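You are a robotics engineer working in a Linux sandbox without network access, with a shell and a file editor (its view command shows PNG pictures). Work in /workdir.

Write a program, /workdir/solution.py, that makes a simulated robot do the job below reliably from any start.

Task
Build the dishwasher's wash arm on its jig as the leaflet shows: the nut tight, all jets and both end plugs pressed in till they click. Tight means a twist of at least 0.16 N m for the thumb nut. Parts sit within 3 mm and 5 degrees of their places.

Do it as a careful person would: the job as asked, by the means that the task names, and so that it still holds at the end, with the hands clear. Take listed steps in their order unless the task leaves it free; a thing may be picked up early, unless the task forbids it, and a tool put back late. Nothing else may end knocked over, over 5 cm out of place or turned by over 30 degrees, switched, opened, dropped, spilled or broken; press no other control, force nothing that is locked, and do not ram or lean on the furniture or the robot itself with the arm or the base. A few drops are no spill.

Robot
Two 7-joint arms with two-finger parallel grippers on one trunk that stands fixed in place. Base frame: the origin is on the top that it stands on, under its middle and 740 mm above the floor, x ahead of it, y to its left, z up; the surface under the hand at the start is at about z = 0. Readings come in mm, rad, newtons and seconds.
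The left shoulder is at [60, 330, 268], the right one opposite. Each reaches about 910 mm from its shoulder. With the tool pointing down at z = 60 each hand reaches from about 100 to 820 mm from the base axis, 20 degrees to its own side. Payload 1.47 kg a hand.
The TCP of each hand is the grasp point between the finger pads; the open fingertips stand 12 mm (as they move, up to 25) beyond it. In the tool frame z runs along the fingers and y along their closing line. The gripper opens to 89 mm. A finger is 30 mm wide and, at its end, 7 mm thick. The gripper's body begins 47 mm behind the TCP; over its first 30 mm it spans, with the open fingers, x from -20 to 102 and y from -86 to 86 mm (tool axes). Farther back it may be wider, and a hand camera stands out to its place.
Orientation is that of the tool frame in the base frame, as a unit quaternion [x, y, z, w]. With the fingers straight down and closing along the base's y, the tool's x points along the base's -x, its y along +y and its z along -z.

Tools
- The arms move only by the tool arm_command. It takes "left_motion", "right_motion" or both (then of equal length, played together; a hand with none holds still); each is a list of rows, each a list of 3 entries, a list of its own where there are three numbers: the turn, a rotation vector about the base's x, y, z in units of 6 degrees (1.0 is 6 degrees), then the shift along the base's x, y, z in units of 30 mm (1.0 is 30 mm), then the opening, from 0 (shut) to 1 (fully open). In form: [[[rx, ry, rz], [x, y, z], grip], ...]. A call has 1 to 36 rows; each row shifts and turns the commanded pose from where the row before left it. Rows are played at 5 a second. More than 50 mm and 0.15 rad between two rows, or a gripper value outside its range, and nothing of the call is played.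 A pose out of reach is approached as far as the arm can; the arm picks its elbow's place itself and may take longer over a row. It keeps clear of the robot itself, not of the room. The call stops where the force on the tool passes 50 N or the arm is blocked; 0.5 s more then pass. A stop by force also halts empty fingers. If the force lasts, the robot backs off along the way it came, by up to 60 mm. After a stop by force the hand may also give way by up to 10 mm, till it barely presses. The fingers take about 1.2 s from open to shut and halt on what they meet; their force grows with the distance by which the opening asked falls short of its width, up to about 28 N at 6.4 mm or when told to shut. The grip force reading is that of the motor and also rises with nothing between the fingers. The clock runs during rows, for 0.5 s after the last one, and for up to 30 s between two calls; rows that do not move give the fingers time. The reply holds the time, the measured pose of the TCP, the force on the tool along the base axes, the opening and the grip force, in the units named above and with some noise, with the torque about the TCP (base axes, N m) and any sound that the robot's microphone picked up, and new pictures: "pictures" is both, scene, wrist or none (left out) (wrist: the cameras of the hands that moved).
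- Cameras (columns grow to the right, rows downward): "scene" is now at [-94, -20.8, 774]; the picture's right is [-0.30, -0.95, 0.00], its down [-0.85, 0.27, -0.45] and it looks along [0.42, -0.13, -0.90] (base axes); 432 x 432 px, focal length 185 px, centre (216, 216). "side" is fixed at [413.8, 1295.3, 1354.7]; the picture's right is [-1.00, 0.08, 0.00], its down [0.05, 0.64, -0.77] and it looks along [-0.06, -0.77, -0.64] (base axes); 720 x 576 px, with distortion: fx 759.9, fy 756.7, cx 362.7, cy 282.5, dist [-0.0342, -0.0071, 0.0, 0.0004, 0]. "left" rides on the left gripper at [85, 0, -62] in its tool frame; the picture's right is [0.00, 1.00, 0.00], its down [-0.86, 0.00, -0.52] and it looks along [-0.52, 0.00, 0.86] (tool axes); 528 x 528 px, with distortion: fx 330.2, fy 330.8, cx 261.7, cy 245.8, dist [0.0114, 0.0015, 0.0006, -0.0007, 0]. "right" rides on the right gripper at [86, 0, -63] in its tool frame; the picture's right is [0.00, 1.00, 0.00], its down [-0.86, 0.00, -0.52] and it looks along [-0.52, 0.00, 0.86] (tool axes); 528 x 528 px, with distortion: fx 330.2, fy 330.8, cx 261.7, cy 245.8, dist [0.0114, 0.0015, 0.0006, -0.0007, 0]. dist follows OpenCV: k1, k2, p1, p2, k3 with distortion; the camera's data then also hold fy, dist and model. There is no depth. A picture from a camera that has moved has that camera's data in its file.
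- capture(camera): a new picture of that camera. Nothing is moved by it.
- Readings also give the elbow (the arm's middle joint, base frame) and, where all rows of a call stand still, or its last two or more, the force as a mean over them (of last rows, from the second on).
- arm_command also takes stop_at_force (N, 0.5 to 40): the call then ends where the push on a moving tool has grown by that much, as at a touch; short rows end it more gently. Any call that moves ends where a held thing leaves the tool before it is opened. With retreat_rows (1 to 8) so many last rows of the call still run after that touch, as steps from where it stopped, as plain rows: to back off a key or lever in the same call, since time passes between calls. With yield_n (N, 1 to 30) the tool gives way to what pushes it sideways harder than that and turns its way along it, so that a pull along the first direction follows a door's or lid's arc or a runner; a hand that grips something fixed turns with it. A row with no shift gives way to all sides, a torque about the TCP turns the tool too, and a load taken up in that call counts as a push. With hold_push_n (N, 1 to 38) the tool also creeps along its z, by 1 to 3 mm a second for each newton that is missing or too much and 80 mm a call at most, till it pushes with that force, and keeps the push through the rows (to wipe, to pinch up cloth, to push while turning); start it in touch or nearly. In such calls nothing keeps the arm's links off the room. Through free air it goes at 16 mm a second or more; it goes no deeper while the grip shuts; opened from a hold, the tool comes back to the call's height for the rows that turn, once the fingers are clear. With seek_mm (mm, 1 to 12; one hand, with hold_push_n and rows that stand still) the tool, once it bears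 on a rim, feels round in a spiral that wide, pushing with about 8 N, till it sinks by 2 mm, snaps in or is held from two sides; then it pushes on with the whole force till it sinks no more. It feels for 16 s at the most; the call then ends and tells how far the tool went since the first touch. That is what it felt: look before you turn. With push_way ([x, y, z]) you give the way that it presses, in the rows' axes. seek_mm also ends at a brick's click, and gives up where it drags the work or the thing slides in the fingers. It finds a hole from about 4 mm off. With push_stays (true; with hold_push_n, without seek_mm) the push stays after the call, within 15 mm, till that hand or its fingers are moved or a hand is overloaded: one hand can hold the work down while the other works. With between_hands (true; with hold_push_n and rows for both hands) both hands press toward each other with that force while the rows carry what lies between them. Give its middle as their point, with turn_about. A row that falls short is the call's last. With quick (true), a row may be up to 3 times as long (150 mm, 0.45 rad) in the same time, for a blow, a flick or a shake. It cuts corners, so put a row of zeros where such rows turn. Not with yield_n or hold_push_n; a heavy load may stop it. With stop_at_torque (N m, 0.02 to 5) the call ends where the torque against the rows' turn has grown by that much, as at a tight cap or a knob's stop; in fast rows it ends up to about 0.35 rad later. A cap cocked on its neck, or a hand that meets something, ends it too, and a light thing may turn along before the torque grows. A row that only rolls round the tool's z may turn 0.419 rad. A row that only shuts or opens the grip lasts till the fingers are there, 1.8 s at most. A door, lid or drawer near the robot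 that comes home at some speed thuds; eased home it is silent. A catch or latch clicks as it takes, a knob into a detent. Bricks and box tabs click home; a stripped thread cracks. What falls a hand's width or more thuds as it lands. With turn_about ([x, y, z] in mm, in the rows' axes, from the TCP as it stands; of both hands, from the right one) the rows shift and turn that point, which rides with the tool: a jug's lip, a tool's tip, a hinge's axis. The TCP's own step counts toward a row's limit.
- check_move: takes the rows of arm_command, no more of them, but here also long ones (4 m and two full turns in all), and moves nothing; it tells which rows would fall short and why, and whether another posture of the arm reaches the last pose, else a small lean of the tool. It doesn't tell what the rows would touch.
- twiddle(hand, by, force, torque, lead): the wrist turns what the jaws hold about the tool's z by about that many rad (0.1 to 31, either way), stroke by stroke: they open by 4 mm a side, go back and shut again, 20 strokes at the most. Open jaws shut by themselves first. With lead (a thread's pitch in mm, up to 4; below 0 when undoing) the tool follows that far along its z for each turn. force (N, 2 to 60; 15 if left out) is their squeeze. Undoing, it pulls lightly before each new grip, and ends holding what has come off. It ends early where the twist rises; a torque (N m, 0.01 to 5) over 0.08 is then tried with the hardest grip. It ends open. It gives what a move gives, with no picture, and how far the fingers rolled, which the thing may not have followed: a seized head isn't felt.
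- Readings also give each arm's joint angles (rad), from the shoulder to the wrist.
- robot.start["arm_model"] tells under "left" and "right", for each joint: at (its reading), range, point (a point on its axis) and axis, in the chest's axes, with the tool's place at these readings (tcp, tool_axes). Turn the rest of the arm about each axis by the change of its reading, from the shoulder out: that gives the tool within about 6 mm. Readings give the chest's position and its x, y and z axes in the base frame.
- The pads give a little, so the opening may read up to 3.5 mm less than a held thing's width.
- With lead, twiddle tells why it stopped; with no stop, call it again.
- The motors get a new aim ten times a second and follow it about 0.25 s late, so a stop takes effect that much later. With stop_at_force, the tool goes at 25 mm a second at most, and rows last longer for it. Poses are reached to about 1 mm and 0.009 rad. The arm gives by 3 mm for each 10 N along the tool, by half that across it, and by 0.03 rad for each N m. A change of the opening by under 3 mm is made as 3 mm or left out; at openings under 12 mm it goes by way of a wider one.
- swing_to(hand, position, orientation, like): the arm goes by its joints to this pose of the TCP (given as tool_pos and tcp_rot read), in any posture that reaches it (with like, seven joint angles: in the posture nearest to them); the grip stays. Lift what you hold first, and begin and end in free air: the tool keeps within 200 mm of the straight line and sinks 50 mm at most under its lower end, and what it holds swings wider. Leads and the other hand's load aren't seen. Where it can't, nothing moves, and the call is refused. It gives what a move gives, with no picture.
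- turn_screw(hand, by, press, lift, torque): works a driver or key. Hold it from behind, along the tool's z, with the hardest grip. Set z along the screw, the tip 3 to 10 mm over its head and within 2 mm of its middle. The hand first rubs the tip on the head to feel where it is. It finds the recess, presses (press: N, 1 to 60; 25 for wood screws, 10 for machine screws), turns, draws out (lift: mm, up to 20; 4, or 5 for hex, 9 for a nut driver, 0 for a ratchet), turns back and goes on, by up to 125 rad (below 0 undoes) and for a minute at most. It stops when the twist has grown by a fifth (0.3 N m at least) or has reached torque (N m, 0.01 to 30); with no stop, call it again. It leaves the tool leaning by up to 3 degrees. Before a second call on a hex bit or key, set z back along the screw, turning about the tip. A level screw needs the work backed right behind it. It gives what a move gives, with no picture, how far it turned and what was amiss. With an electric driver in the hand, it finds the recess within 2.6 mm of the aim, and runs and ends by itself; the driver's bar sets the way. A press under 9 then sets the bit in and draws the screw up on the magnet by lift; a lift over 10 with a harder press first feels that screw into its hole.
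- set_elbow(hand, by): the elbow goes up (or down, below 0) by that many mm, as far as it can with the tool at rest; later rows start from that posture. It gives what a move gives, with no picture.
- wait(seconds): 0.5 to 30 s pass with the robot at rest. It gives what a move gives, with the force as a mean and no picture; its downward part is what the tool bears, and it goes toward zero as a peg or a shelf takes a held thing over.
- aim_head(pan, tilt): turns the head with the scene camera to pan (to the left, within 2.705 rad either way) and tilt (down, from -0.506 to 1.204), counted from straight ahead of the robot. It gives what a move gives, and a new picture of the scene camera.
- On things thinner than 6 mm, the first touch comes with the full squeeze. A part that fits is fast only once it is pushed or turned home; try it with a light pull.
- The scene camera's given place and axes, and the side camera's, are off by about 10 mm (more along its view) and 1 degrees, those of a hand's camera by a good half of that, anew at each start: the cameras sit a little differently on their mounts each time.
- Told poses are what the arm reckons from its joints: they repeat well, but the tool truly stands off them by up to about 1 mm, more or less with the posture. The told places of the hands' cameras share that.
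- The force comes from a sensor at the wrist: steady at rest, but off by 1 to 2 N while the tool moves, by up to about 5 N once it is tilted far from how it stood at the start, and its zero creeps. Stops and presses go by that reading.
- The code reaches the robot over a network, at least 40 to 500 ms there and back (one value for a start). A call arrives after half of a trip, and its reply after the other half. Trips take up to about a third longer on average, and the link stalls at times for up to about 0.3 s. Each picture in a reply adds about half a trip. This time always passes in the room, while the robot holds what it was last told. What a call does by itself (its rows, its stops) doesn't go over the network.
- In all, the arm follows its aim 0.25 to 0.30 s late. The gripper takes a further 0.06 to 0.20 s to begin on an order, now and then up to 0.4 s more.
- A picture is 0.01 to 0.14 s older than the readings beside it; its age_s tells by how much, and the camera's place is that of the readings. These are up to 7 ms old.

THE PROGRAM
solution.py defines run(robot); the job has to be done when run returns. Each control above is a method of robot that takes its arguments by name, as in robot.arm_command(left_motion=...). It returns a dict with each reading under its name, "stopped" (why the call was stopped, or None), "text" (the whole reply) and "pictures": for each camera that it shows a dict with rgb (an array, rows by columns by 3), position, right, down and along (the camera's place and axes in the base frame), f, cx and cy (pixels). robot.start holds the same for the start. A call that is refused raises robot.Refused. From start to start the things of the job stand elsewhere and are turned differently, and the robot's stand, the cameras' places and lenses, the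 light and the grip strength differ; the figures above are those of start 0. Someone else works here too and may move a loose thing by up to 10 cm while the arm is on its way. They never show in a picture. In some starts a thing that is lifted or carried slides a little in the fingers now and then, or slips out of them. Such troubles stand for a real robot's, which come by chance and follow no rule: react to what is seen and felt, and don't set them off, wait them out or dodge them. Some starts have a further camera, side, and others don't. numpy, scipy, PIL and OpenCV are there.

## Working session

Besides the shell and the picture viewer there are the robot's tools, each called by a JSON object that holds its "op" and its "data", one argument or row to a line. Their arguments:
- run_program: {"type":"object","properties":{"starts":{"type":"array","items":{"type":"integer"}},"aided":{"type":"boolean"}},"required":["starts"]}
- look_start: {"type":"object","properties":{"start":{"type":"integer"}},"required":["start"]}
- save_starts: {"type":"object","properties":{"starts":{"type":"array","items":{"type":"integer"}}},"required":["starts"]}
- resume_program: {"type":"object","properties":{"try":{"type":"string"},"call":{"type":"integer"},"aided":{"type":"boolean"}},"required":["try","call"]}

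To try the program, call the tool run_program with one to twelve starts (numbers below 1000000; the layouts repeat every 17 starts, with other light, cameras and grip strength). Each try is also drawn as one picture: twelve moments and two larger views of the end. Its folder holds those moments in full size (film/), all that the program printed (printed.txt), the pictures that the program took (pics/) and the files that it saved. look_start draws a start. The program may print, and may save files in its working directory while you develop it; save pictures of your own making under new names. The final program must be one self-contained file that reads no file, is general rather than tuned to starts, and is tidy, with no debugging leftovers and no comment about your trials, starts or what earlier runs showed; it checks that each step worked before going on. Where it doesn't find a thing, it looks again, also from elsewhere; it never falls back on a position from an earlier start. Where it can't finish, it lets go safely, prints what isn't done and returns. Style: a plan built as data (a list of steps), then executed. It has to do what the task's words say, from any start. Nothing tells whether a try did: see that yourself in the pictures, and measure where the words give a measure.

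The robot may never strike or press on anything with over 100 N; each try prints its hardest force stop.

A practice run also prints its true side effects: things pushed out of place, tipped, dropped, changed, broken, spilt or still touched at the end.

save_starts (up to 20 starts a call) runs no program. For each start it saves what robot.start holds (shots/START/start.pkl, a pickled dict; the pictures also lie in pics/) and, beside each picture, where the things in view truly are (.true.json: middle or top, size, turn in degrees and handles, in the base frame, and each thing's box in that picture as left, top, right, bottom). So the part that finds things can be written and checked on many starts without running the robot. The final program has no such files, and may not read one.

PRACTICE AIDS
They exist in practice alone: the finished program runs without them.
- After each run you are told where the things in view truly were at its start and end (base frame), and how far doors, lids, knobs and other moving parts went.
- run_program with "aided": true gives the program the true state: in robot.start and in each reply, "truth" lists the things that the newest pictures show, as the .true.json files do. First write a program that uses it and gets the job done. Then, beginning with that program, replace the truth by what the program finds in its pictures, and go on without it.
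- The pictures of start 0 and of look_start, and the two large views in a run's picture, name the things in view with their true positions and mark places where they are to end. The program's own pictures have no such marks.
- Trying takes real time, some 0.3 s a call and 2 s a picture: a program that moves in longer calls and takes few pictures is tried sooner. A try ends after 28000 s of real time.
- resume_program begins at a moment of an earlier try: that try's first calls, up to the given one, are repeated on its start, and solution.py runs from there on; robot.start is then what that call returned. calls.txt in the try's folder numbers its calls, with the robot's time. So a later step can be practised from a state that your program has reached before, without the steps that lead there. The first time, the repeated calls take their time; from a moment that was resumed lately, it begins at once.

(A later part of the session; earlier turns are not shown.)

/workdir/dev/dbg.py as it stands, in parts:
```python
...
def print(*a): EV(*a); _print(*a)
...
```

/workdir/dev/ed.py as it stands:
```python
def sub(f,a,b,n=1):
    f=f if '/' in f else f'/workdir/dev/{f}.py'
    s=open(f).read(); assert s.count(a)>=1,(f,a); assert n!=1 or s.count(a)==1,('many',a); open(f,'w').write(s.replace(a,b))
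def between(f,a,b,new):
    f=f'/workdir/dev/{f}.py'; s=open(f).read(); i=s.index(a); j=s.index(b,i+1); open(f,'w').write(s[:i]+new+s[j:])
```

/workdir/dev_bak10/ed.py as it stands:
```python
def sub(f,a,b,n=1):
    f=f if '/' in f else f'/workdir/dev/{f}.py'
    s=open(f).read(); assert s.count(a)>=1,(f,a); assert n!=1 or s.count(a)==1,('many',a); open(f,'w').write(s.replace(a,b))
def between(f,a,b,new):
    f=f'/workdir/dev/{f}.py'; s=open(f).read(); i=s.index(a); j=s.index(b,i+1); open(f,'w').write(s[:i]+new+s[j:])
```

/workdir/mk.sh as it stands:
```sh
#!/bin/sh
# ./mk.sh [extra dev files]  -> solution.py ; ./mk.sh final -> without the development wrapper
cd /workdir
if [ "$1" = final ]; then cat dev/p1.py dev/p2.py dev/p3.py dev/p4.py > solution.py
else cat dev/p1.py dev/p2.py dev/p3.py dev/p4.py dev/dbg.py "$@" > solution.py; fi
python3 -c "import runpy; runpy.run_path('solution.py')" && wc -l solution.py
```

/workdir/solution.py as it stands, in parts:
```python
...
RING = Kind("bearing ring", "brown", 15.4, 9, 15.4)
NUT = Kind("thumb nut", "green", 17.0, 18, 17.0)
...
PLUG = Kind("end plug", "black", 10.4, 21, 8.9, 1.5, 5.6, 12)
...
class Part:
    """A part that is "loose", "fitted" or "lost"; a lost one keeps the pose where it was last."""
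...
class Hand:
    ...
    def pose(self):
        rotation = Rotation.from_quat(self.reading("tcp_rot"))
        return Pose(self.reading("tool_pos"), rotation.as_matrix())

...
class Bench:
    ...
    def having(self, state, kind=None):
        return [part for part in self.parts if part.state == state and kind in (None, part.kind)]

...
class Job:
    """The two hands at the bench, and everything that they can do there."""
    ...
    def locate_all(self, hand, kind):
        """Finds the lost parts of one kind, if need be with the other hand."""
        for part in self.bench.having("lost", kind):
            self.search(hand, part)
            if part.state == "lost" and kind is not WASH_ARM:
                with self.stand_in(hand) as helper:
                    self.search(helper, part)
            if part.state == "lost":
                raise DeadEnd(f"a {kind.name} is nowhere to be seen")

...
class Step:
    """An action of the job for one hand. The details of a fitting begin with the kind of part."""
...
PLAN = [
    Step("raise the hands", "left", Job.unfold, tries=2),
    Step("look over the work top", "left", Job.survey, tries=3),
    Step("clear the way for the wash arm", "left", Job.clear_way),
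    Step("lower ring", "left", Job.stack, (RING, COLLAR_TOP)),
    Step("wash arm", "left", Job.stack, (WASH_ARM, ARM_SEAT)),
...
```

View /workdir/v/c.png

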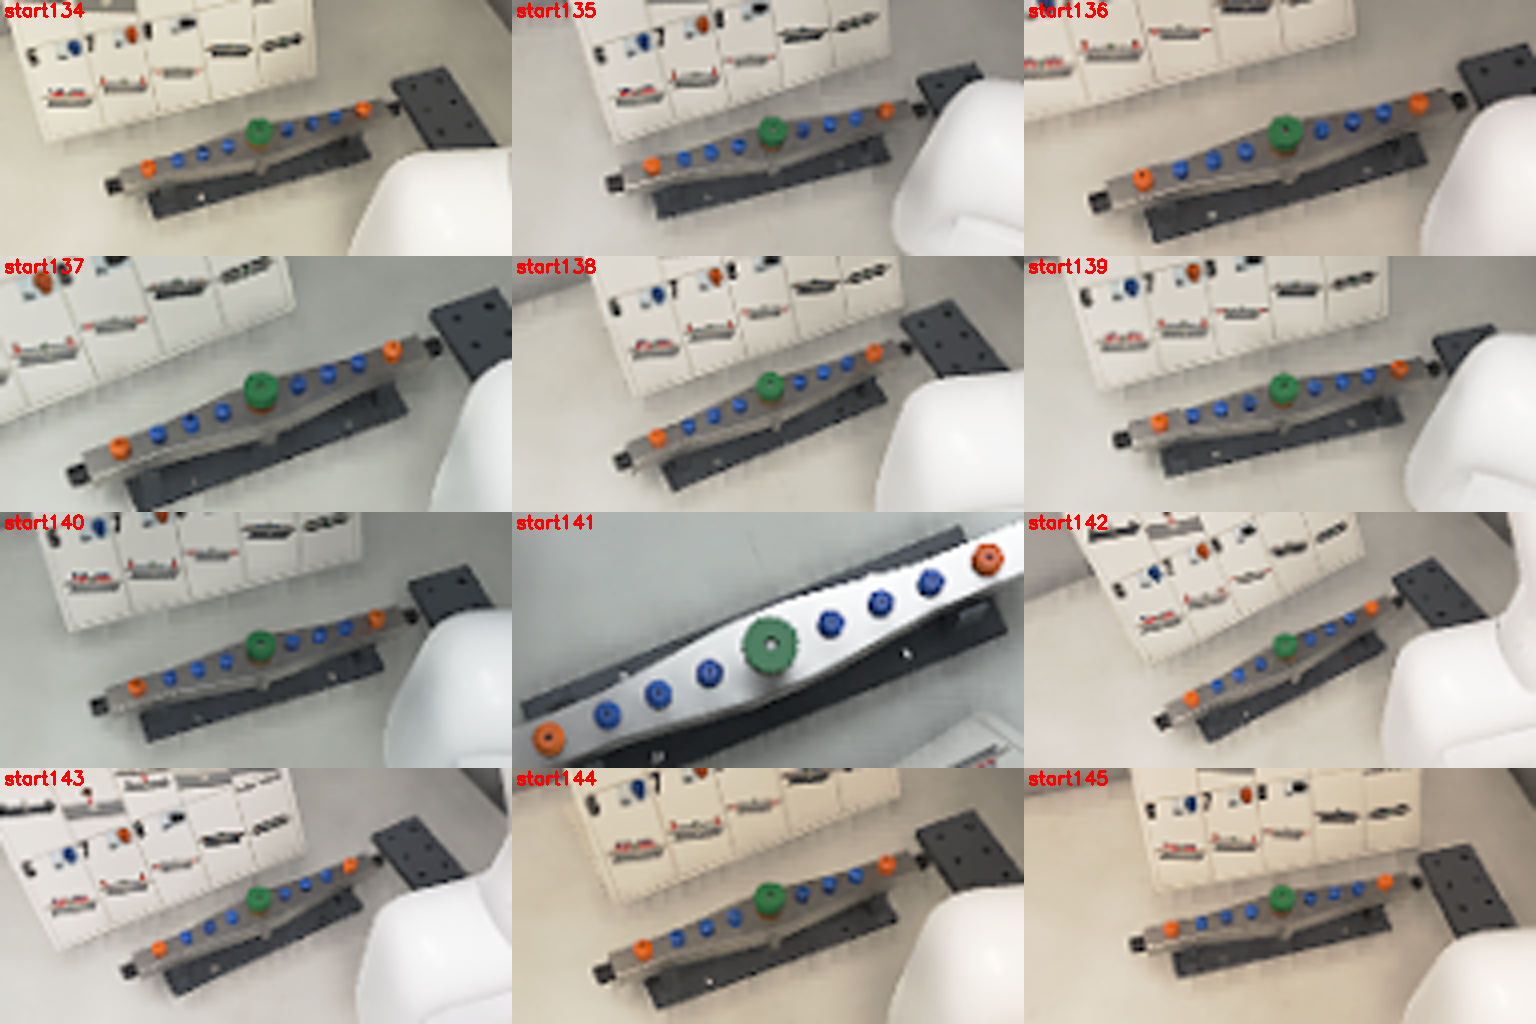

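View /workdir/v/a.png

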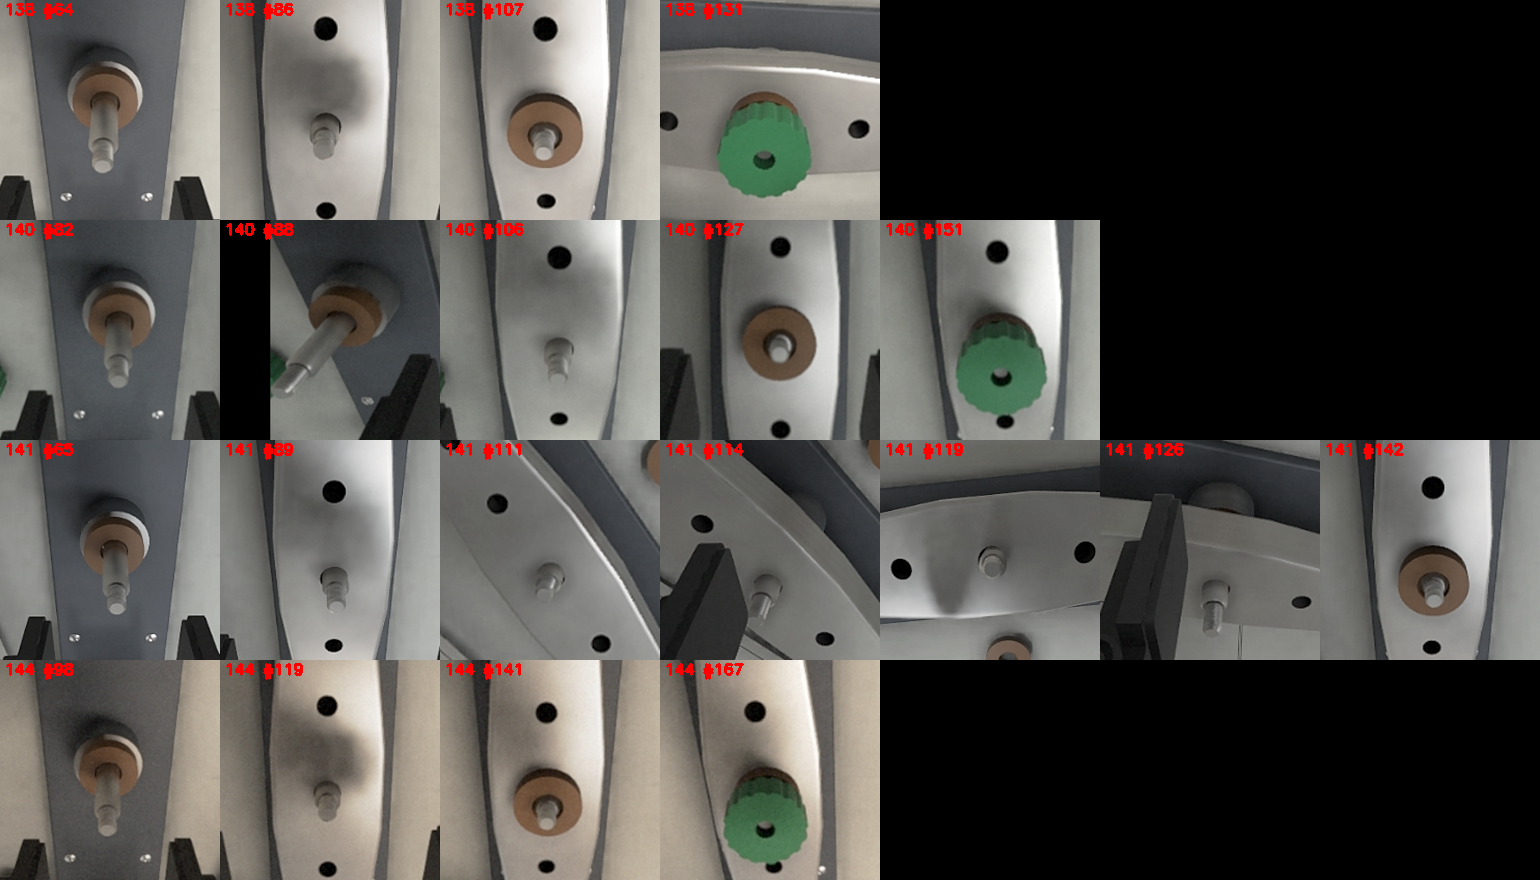

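View /workdir/v/b.png

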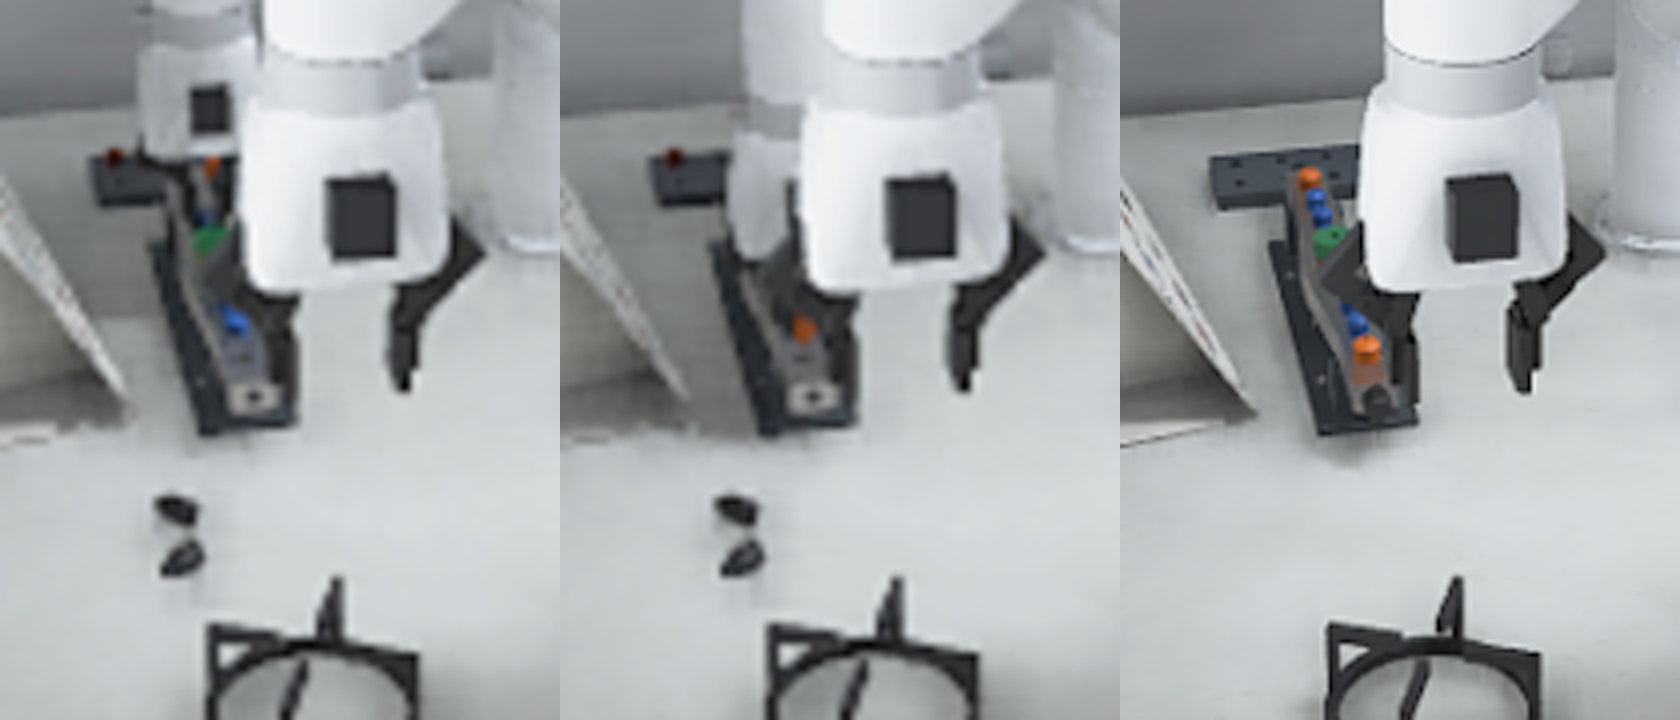

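```bash
cd /workdir && cat > dev/injhelp.py <<'EOF'

_search, _perform, _skip = Job.search, Job.perform, []
def _s(self, hand, part):
    if part in _skip:
        _skip.remove(part); return
    t = hand.readings["time_s"]; was = part.pose
    _search(self, hand, part)
    print("  search", hand.side, part.kind.name, part.state, "t", round(hand.readings["time_s"] - t),
          "was", was and was.p.round().tolist(), "now", part.pose and part.pose.p.round().tolist())
def _p(self, step):
    kind = {"upper ring": RING, "thumb nut": NUT, "end plug at 190 mm": PLUG}.get(step.name)
    if kind:
        part = self.bench.having("loose", kind)[0]
        part.state = "lost"; _skip.append(part)
    return _perform(self, step)
def _phantom(self, hand):
    if not self.bench.having("lost", PLUG):
        self.bench.parts.append(Part(PLUG))
    self.locate_all(hand, PLUG)
Job.search, Job.perform = _s, _p
PLAN.append(Step("phantom", "right", _phantom, tries=3))
EOF
cat final_v3.py dev/injhelp.py > solution.py && python3 -c "import runpy; runpy.run_path('solution.py')" && echo ok
```

```text
ok
```

{"op": "run_program", "data": {
  "starts": [120,123,127,133],
  "aided": true
}}

```text
start 120: the program ran to its end; ended at 1407 s after 887 calls; force stops 0; side effects: none; picture: runs/036_start120/film.png
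truly, at the start (base frame, mm): wash arm middle [214.0, -205.0, 12.0], turned -74.0 degrees; bearing ring middle [288.0, 26.0, 5.0], turned -147.0 degrees; bearing ring middle [105.0, 27.0, 5.0], turned -138.0 degrees; blue jet middle [299.0, -468.0, 19.0], turned -90.0 degrees; blue jet middle [343.0, -512.0, 19.0], turned -90.0 degrees; blue jet middle [387.0, -468.0, 19.0], turned -90.0 degrees; blue jet middle [387.0, -512.0, 19.0], turned -90.0 degrees; blue jet middle [431.0, -468.0, 19.0], turned -90.0 degrees; blue jet middle [299.0, -512.0, 19.0], turned -90.0 degrees; orange jet middle [343.0, -468.0, 19.0], turned -90.0 degrees; orange jet middle [431.0, -512.0, 19.0], turned -90.0 degrees; end plug middle [439.0, 21.0, 10.0], turned -114.0 degrees; end plug middle [470.0, 100.0, 10.0], turned -95.0 degrees; thumb nut middle [463.0, -62.0, 9.0], turned 79.0 degrees; wash arm leaflet middle [614.0, -91.0, 133.0], turned -87.0 degrees; pan support middle [395.0, 300.0, 31.0], turned -70.0 degrees
truly, at the end (base frame, mm): wash arm middle [380.0, -199.0, 51.0], turned -90.0 degrees; bearing ring middle [380.0, -200.0, 68.0], turned 131.0 degrees; blue jet middle [380.0, -157.0, 66.0], turned 179.0 degrees; blue jet middle [379.0, -276.0, 66.0], turned -90.0 degrees; blue jet middle [381.0, -87.0, 66.0], turned 179.0 degrees; blue jet middle [380.0, -241.0, 66.0], turned -30.0 degrees; blue jet middle [381.0, -122.0, 66.0], turned -91.0 degrees; blue jet middle [379.0, -311.0, 66.0], turned -90.0 degrees; orange jet middle [381.0, -47.0, 66.0], turned -91.0 degrees; orange jet middle [379.0, -351.0, 66.0], turned -91.0 degrees; end plug middle [381.0, -5.0, 51.0], turned 179.0 degrees; end plug middle [379.0, -394.0, 51.0], turned 0.0 degrees; thumb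 nut middle [380.0, -200.0, 82.0], turned 142.0 degrees; pan support middle [395.0, 300.0, 31.0], turned -70.0 degrees; spill ring middle [395.0, 459.0, 9.0], turned -90.0 degrees; small burner head middle [228.0, 390.0, 13.0], turned 75.0 degrees
  search right bearing ring loose t 15 was [104.0, 28.0, 0.0] now [104.0, 27.0, 0.0]
  search right thumb nut loose t 14 was [462.0, -61.0, 0.0] now [462.0, -61.0, 0.0]
  search left end plug loose t 13 was [473.0, 99.0, 10.0] now [474.0, 99.0, 10.0]
  search right end plug lost t 270 was None now None
  search left end plug lost t 276 was None now None
phantom: a end plug is nowhere to be seen
Not done: phantom

start 123: the program ran to its end; ended at 1669 s after 994 calls; force stops 0; side effects: none; picture: runs/036_start123/film.png
truly, at the start (base frame, mm): wash arm middle [227.0, -214.0, 12.0], turned -93.0 degrees; bearing ring middle [132.0, -15.0, 5.0], turned 121.0 degrees; bearing ring middle [325.0, 42.0, 5.0], turned 10.0 degrees; blue jet middle [249.0, -468.0, 19.0], turned -90.0 degrees; blue jet middle [293.0, -512.0, 19.0], turned -90.0 degrees; blue jet middle [337.0, -468.0, 19.0], turned -90.0 degrees; blue jet middle [337.0, -512.0, 19.0], turned -90.0 degrees; blue jet middle [381.0, -468.0, 19.0], turned -90.0 degrees; blue jet middle [249.0, -512.0, 19.0], turned -90.0 degrees; orange jet middle [293.0, -468.0, 19.0], turned -90.0 degrees; orange jet middle [381.0, -512.0, 19.0], turned -90.0 degrees; end plug middle [473.0, 90.0, 10.0], turned -85.0 degrees; end plug middle [402.0, 176.0, 10.0], turned -103.0 degrees; thumb nut middle [425.0, -139.0, 9.0], turned -126.0 degrees; wash arm leaflet middle [571.0, -198.0, 133.0], turned -92.0 degrees
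truly, at the end (base frame, mm): wash arm middle [330.0, -199.0, 51.0], turned -90.0 degrees; bearing ring middle [330.0, -199.0, 68.0], turned 125.0 degrees; bearing ring middle [330.0, -199.0, 35.0], turned 11.0 degrees; blue jet middle [330.0, -157.0, 66.0], turned 0.0 degrees; blue jet middle [331.0, -276.0, 66.0], turned -90.0 degrees; blue jet middle [329.0, -87.0, 66.0], turned 180.0 degrees; blue jet middle [330.0, -241.0, 66.0], turned -29.0 degrees; blue jet middle [329.0, -122.0, 66.0], turned -90.0 degrees; blue jet middle [331.0, -311.0, 66.0], turned -89.0 degrees; orange jet middle [329.0, -47.0, 66.0], turned -89.0 degrees; orange jet middle [331.0, -351.0, 66.0], turned -90.0 degrees; end plug middle [329.0, -5.0, 51.0], turned -180.0 degrees; end plug middle [331.0, -395.0, 51.0], turned 0.0 degrees; thumb nut middle [330.0, -200.0, 82.0], turned -42.0 degrees; pan support middle [345.0, 300.0, 31.0], turned -70.0 degrees; spill ring middle [345.0, 459.0, 9.0], turned -90.0 degrees
  search right bearing ring loose t 33 was [132.0, -16.0, 0.0] now [132.0, -15.0, 0.0]
upper ring: the fingers missed the bearing ring
  search left bearing ring loose t 17 was [132.0, -15.0, 0.0] now [149.0, -85.0, 0.0]
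  search right thumb nut loose t 13 was [425.0, -139.0, 0.0] now [425.0, -139.0, 0.0]
  search left end plug loose t 16 was [394.0, 137.0, 10.0] now [394.0, 137.0, 10.0]
  search right end plug lost t 270 was None now None
  search left end plug lost t 333 was None now None
phantom: a end plug is nowhere to be seen
Not done: phantom

start 127: the program ran to its end; ended at 1531 s after 918 calls; force stops 0; side effects: none; picture: runs/036_start127/film.png
truly, at the start (base frame, mm): wash arm middle [232.0, -283.0, 12.0], turned -103.0 degrees; bearing ring middle [336.0, 124.0, 5.0], turned 146.0 degrees; bearing ring middle [106.0, -50.0, 5.0], turned 63.0 degrees; blue jet middle [299.0, -518.0, 19.0], turned -90.0 degrees; blue jet middle [343.0, -562.0, 19.0], turned -90.0 degrees; blue jet middle [387.0, -518.0, 19.0], turned -90.0 degrees; blue jet middle [387.0, -562.0, 19.0], turned -90.0 degrees; blue jet middle [431.0, -518.0, 19.0], turned -90.0 degrees; blue jet middle [299.0, -562.0, 19.0], turned -90.0 degrees; orange jet middle [343.0, -518.0, 19.0], turned -90.0 degrees; orange jet middle [431.0, -562.0, 19.0], turned -90.0 degrees; end plug middle [443.0, 28.0, 10.0], turned -96.0 degrees; end plug middle [552.0, 94.0, 10.0], turned -79.0 degrees; thumb nut middle [453.0, -120.0, 9.0], turned 103.0 degrees; wash arm leaflet middle [608.0, -297.0, 133.0], turned -87.0 degrees; pan support middle [395.0, 250.0, 31.0], turned -70.0 degrees
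truly, at the end (base frame, mm): wash arm middle [380.0, -250.0, 51.0], turned -90.0 degrees; bearing ring middle [380.0, -250.0, 68.0], turned 147.0 degrees; blue jet middle [380.0, -208.0, 66.0], turned 1.0 degrees; blue jet middle [381.0, -327.0, 66.0], turned -89.0 degrees; blue jet middle [380.0, -138.0, 66.0], turned -180.0 degrees; blue jet middle [380.0, -292.0, 66.0], turned -29.0 degrees; blue jet middle [380.0, -173.0, 66.0], turned -90.0 degrees; blue jet middle [381.0, -362.0, 66.0], turned -89.0 degrees; orange jet middle [380.0, -98.0, 66.0], turned -90.0 degrees; orange jet middle [381.0, -402.0, 66.0], turned -90.0 degrees; end plug middle [380.0, -55.0, 51.0], turned -180.0 degrees; end plug middle [381.0, -444.0, 51.0], turned 0.0 degrees; thumb nut middle [380.0, -250.0, 82.0], turned -173.0 degrees; spill ring middle [395.0, 409.0, 9.0], turned -90.0 degrees; wash arm leaflet middle [608.0, -297.0, 133.0], turned -87.0 degrees; pan support middle [395.0, 250.0, 31.0], turned -70.0 degrees
  search right bearing ring loose t 16 was [336.0, 123.0, 0.0] now [335.0, 123.0, 0.0]
  search right thumb nut loose t 13 was [455.0, -120.0, 0.0] now [453.0, -119.0, 0.0]
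  search left end plug loose t 16 was [448.0, 28.0, 10.0] now [448.0, 28.0, 10.0]
  search right end plug lost t 353 was None now None
  search left end plug lost t 319 was None now None
phantom: a end plug is nowhere to be seen
Not done: phantom

start 133: the program ran to its end; ended at 1495 s after 917 calls; force stops 0; side effects: none; picture: runs/036_start133/film.png
truly, at the start (base frame, mm): wash arm middle [229.0, -254.0, 12.0], turned -91.0 degrees; bearing ring middle [366.0, -13.0, 5.0], turned -20.0 degrees; bearing ring middle [338.0, -65.0, 5.0], turned 87.0 degrees; blue jet middle [299.0, -518.0, 19.0], turned -90.0 degrees; blue jet middle [343.0, -562.0, 19.0], turned -90.0 degrees; blue jet middle [387.0, -518.0, 19.0], turned -90.0 degrees; blue jet middle [387.0, -562.0, 19.0], turned -90.0 degrees; blue jet middle [431.0, -518.0, 19.0], turned -90.0 degrees; blue jet middle [299.0, -562.0, 19.0], turned -90.0 degrees; orange jet middle [343.0, -518.0, 19.0], turned -90.0 degrees; orange jet middle [431.0, -562.0, 19.0], turned -90.0 degrees; end plug middle [447.0, 14.0, 10.0], turned -120.0 degrees; end plug middle [451.0, 114.0, 10.0], turned -32.0 degrees; thumb nut middle [459.0, -69.0, 9.0], turned 44.0 degrees; wash arm leaflet middle [625.0, -209.0, 133.0], turned -91.0 degrees; pan support middle [395.0, 250.0, 31.0], turned -70.0 degrees
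truly, at the end (base frame, mm): wash arm middle [380.0, -249.0, 51.0], turned -90.0 degrees; bearing ring middle [380.0, -250.0, 35.0], turned -19.0 degrees; bearing ring middle [380.0, -250.0, 68.0], turned 88.0 degrees; blue jet middle [380.0, -207.0, 66.0], turned 0.0 degrees; blue jet middle [380.0, -326.0, 66.0], turned -89.0 degrees; blue jet middle [379.0, -137.0, 66.0], turned -180.0 degrees; blue jet middle [380.0, -291.0, 66.0], turned -29.0 degrees; blue jet middle [380.0, -172.0, 66.0], turned -89.0 degrees; blue jet middle [381.0, -361.0, 66.0], turned -90.0 degrees; orange jet middle [379.0, -97.0, 66.0], turned -90.0 degrees; orange jet middle [381.0, -401.0, 66.0], turned -89.0 degrees; end plug middle [379.0, -55.0, 51.0], turned -180.0 degrees; end plug middle [381.0, -444.0, 51.0], turned 0.0 degrees; thumb nut middle [380.0, -250.0, 82.0], turned 97.0 degrees; spill ring middle [395.0, 409.0, 9.0], turned -90.0 degrees; pan support middle [395.0, 250.0, 31.0], turned -70.0 degrees
  search right bearing ring loose t 13 was [280.0, 10.0, 0.0] now [280.0, 10.0, 0.0]
  search right thumb nut loose t 12 was [460.0, -69.0, 0.0] now [459.0, -69.0, 0.0]
  search left end plug loose t 13 was [454.0, 118.0, 10.0] now [454.0, 118.0, 10.0]
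  search right end plug lost t 358 was None now None
  search left end plug lost t 269 was None now None
phantom: a end plug is nowhere to be seen
Not done: phantom
```

```bash
cd /workdir && python3 - <<'EOF'
exec(open('/workdir/dev/ed.py').read())
sub('p4','f"a {kind.name} is nowhere to be seen"','f"the missing {kind.name} is nowhere to be seen"')
EOF
./mk.sh final && python3 dev/lint.py && diff final_v3.py solution.py; cp solution.py final_v4.py; md5sum solution.py
grep -n -i -E "open\(|pickle|truth|import os|import sys|debug|TODO|start [0-9]|earlier run" solution.py; grep -n "print(" solution.py; grep -n -E '(^|\s)# ' solution.py
```

```text
2044 solution.py
unused ['__mul__', 'run', '__call__']
attrs []
long []
1597c1597
<                 raise DeadEnd(f"a {kind.name} is nowhere to be seen")
---
>                 raise DeadEnd(f"the missing {kind.name} is nowhere to be seen")
815da67184752ab985ab470c1082a706  solution.py
1990:                print(f"{step.name}: {trouble}")
2042:        print("Not done: " + ", ".join(step.name for step in left_over))
2044:        print("The wash arm is built.")
17:# ------------------------------------------------------------------------------------ geometry
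181:# ----------------------------------------------------------------------------------- the things
216:# The wash arm and the jig have their long side along their y.
217:# ARM_HOLES gives each hole's radius by its y, and ARM_WIDTHS the half width out to a y.
340:# --------------------------------------------------------------------------------------- motion
347:GIVE = np.array([0.15, 0.15, 0.3])  # mm for each newton, along the tool's axes
374:        self.mount = np.zeros(6)  # how the camera sits off its told place
375:        self.part, self.hold = None, None  # what is held, and its pose in the tool frame
578:# --------------------------------------------------------------------------------------- vision
756:# The wash arm is known by its row of holes.
852:# The jig is a dark plate with a bright collar in its middle.
897:# The leaflet is known by its pictures of a blue and an orange jet, which stand side by side.
925:# Small parts are known by their colour and outline.
1109:# ------------------------------------------------------------------------------------ the bench
1223:# --------------------------------------------------------------------------------------- grasps
1362:# -------------------------------------------------------------------------------------- the job
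1371:# Views as distance, yaw and pitch. A search counts the yaw from the line of the arm.
1377:# The offsets at which a stem is tried round its hole: the nearest first, and the middle twice.
1395:    # Getting about
1510:    # Finding things
1618:    # Handling parts
1853:    # The steps of the plan
1976:    # Carrying out the plan
```

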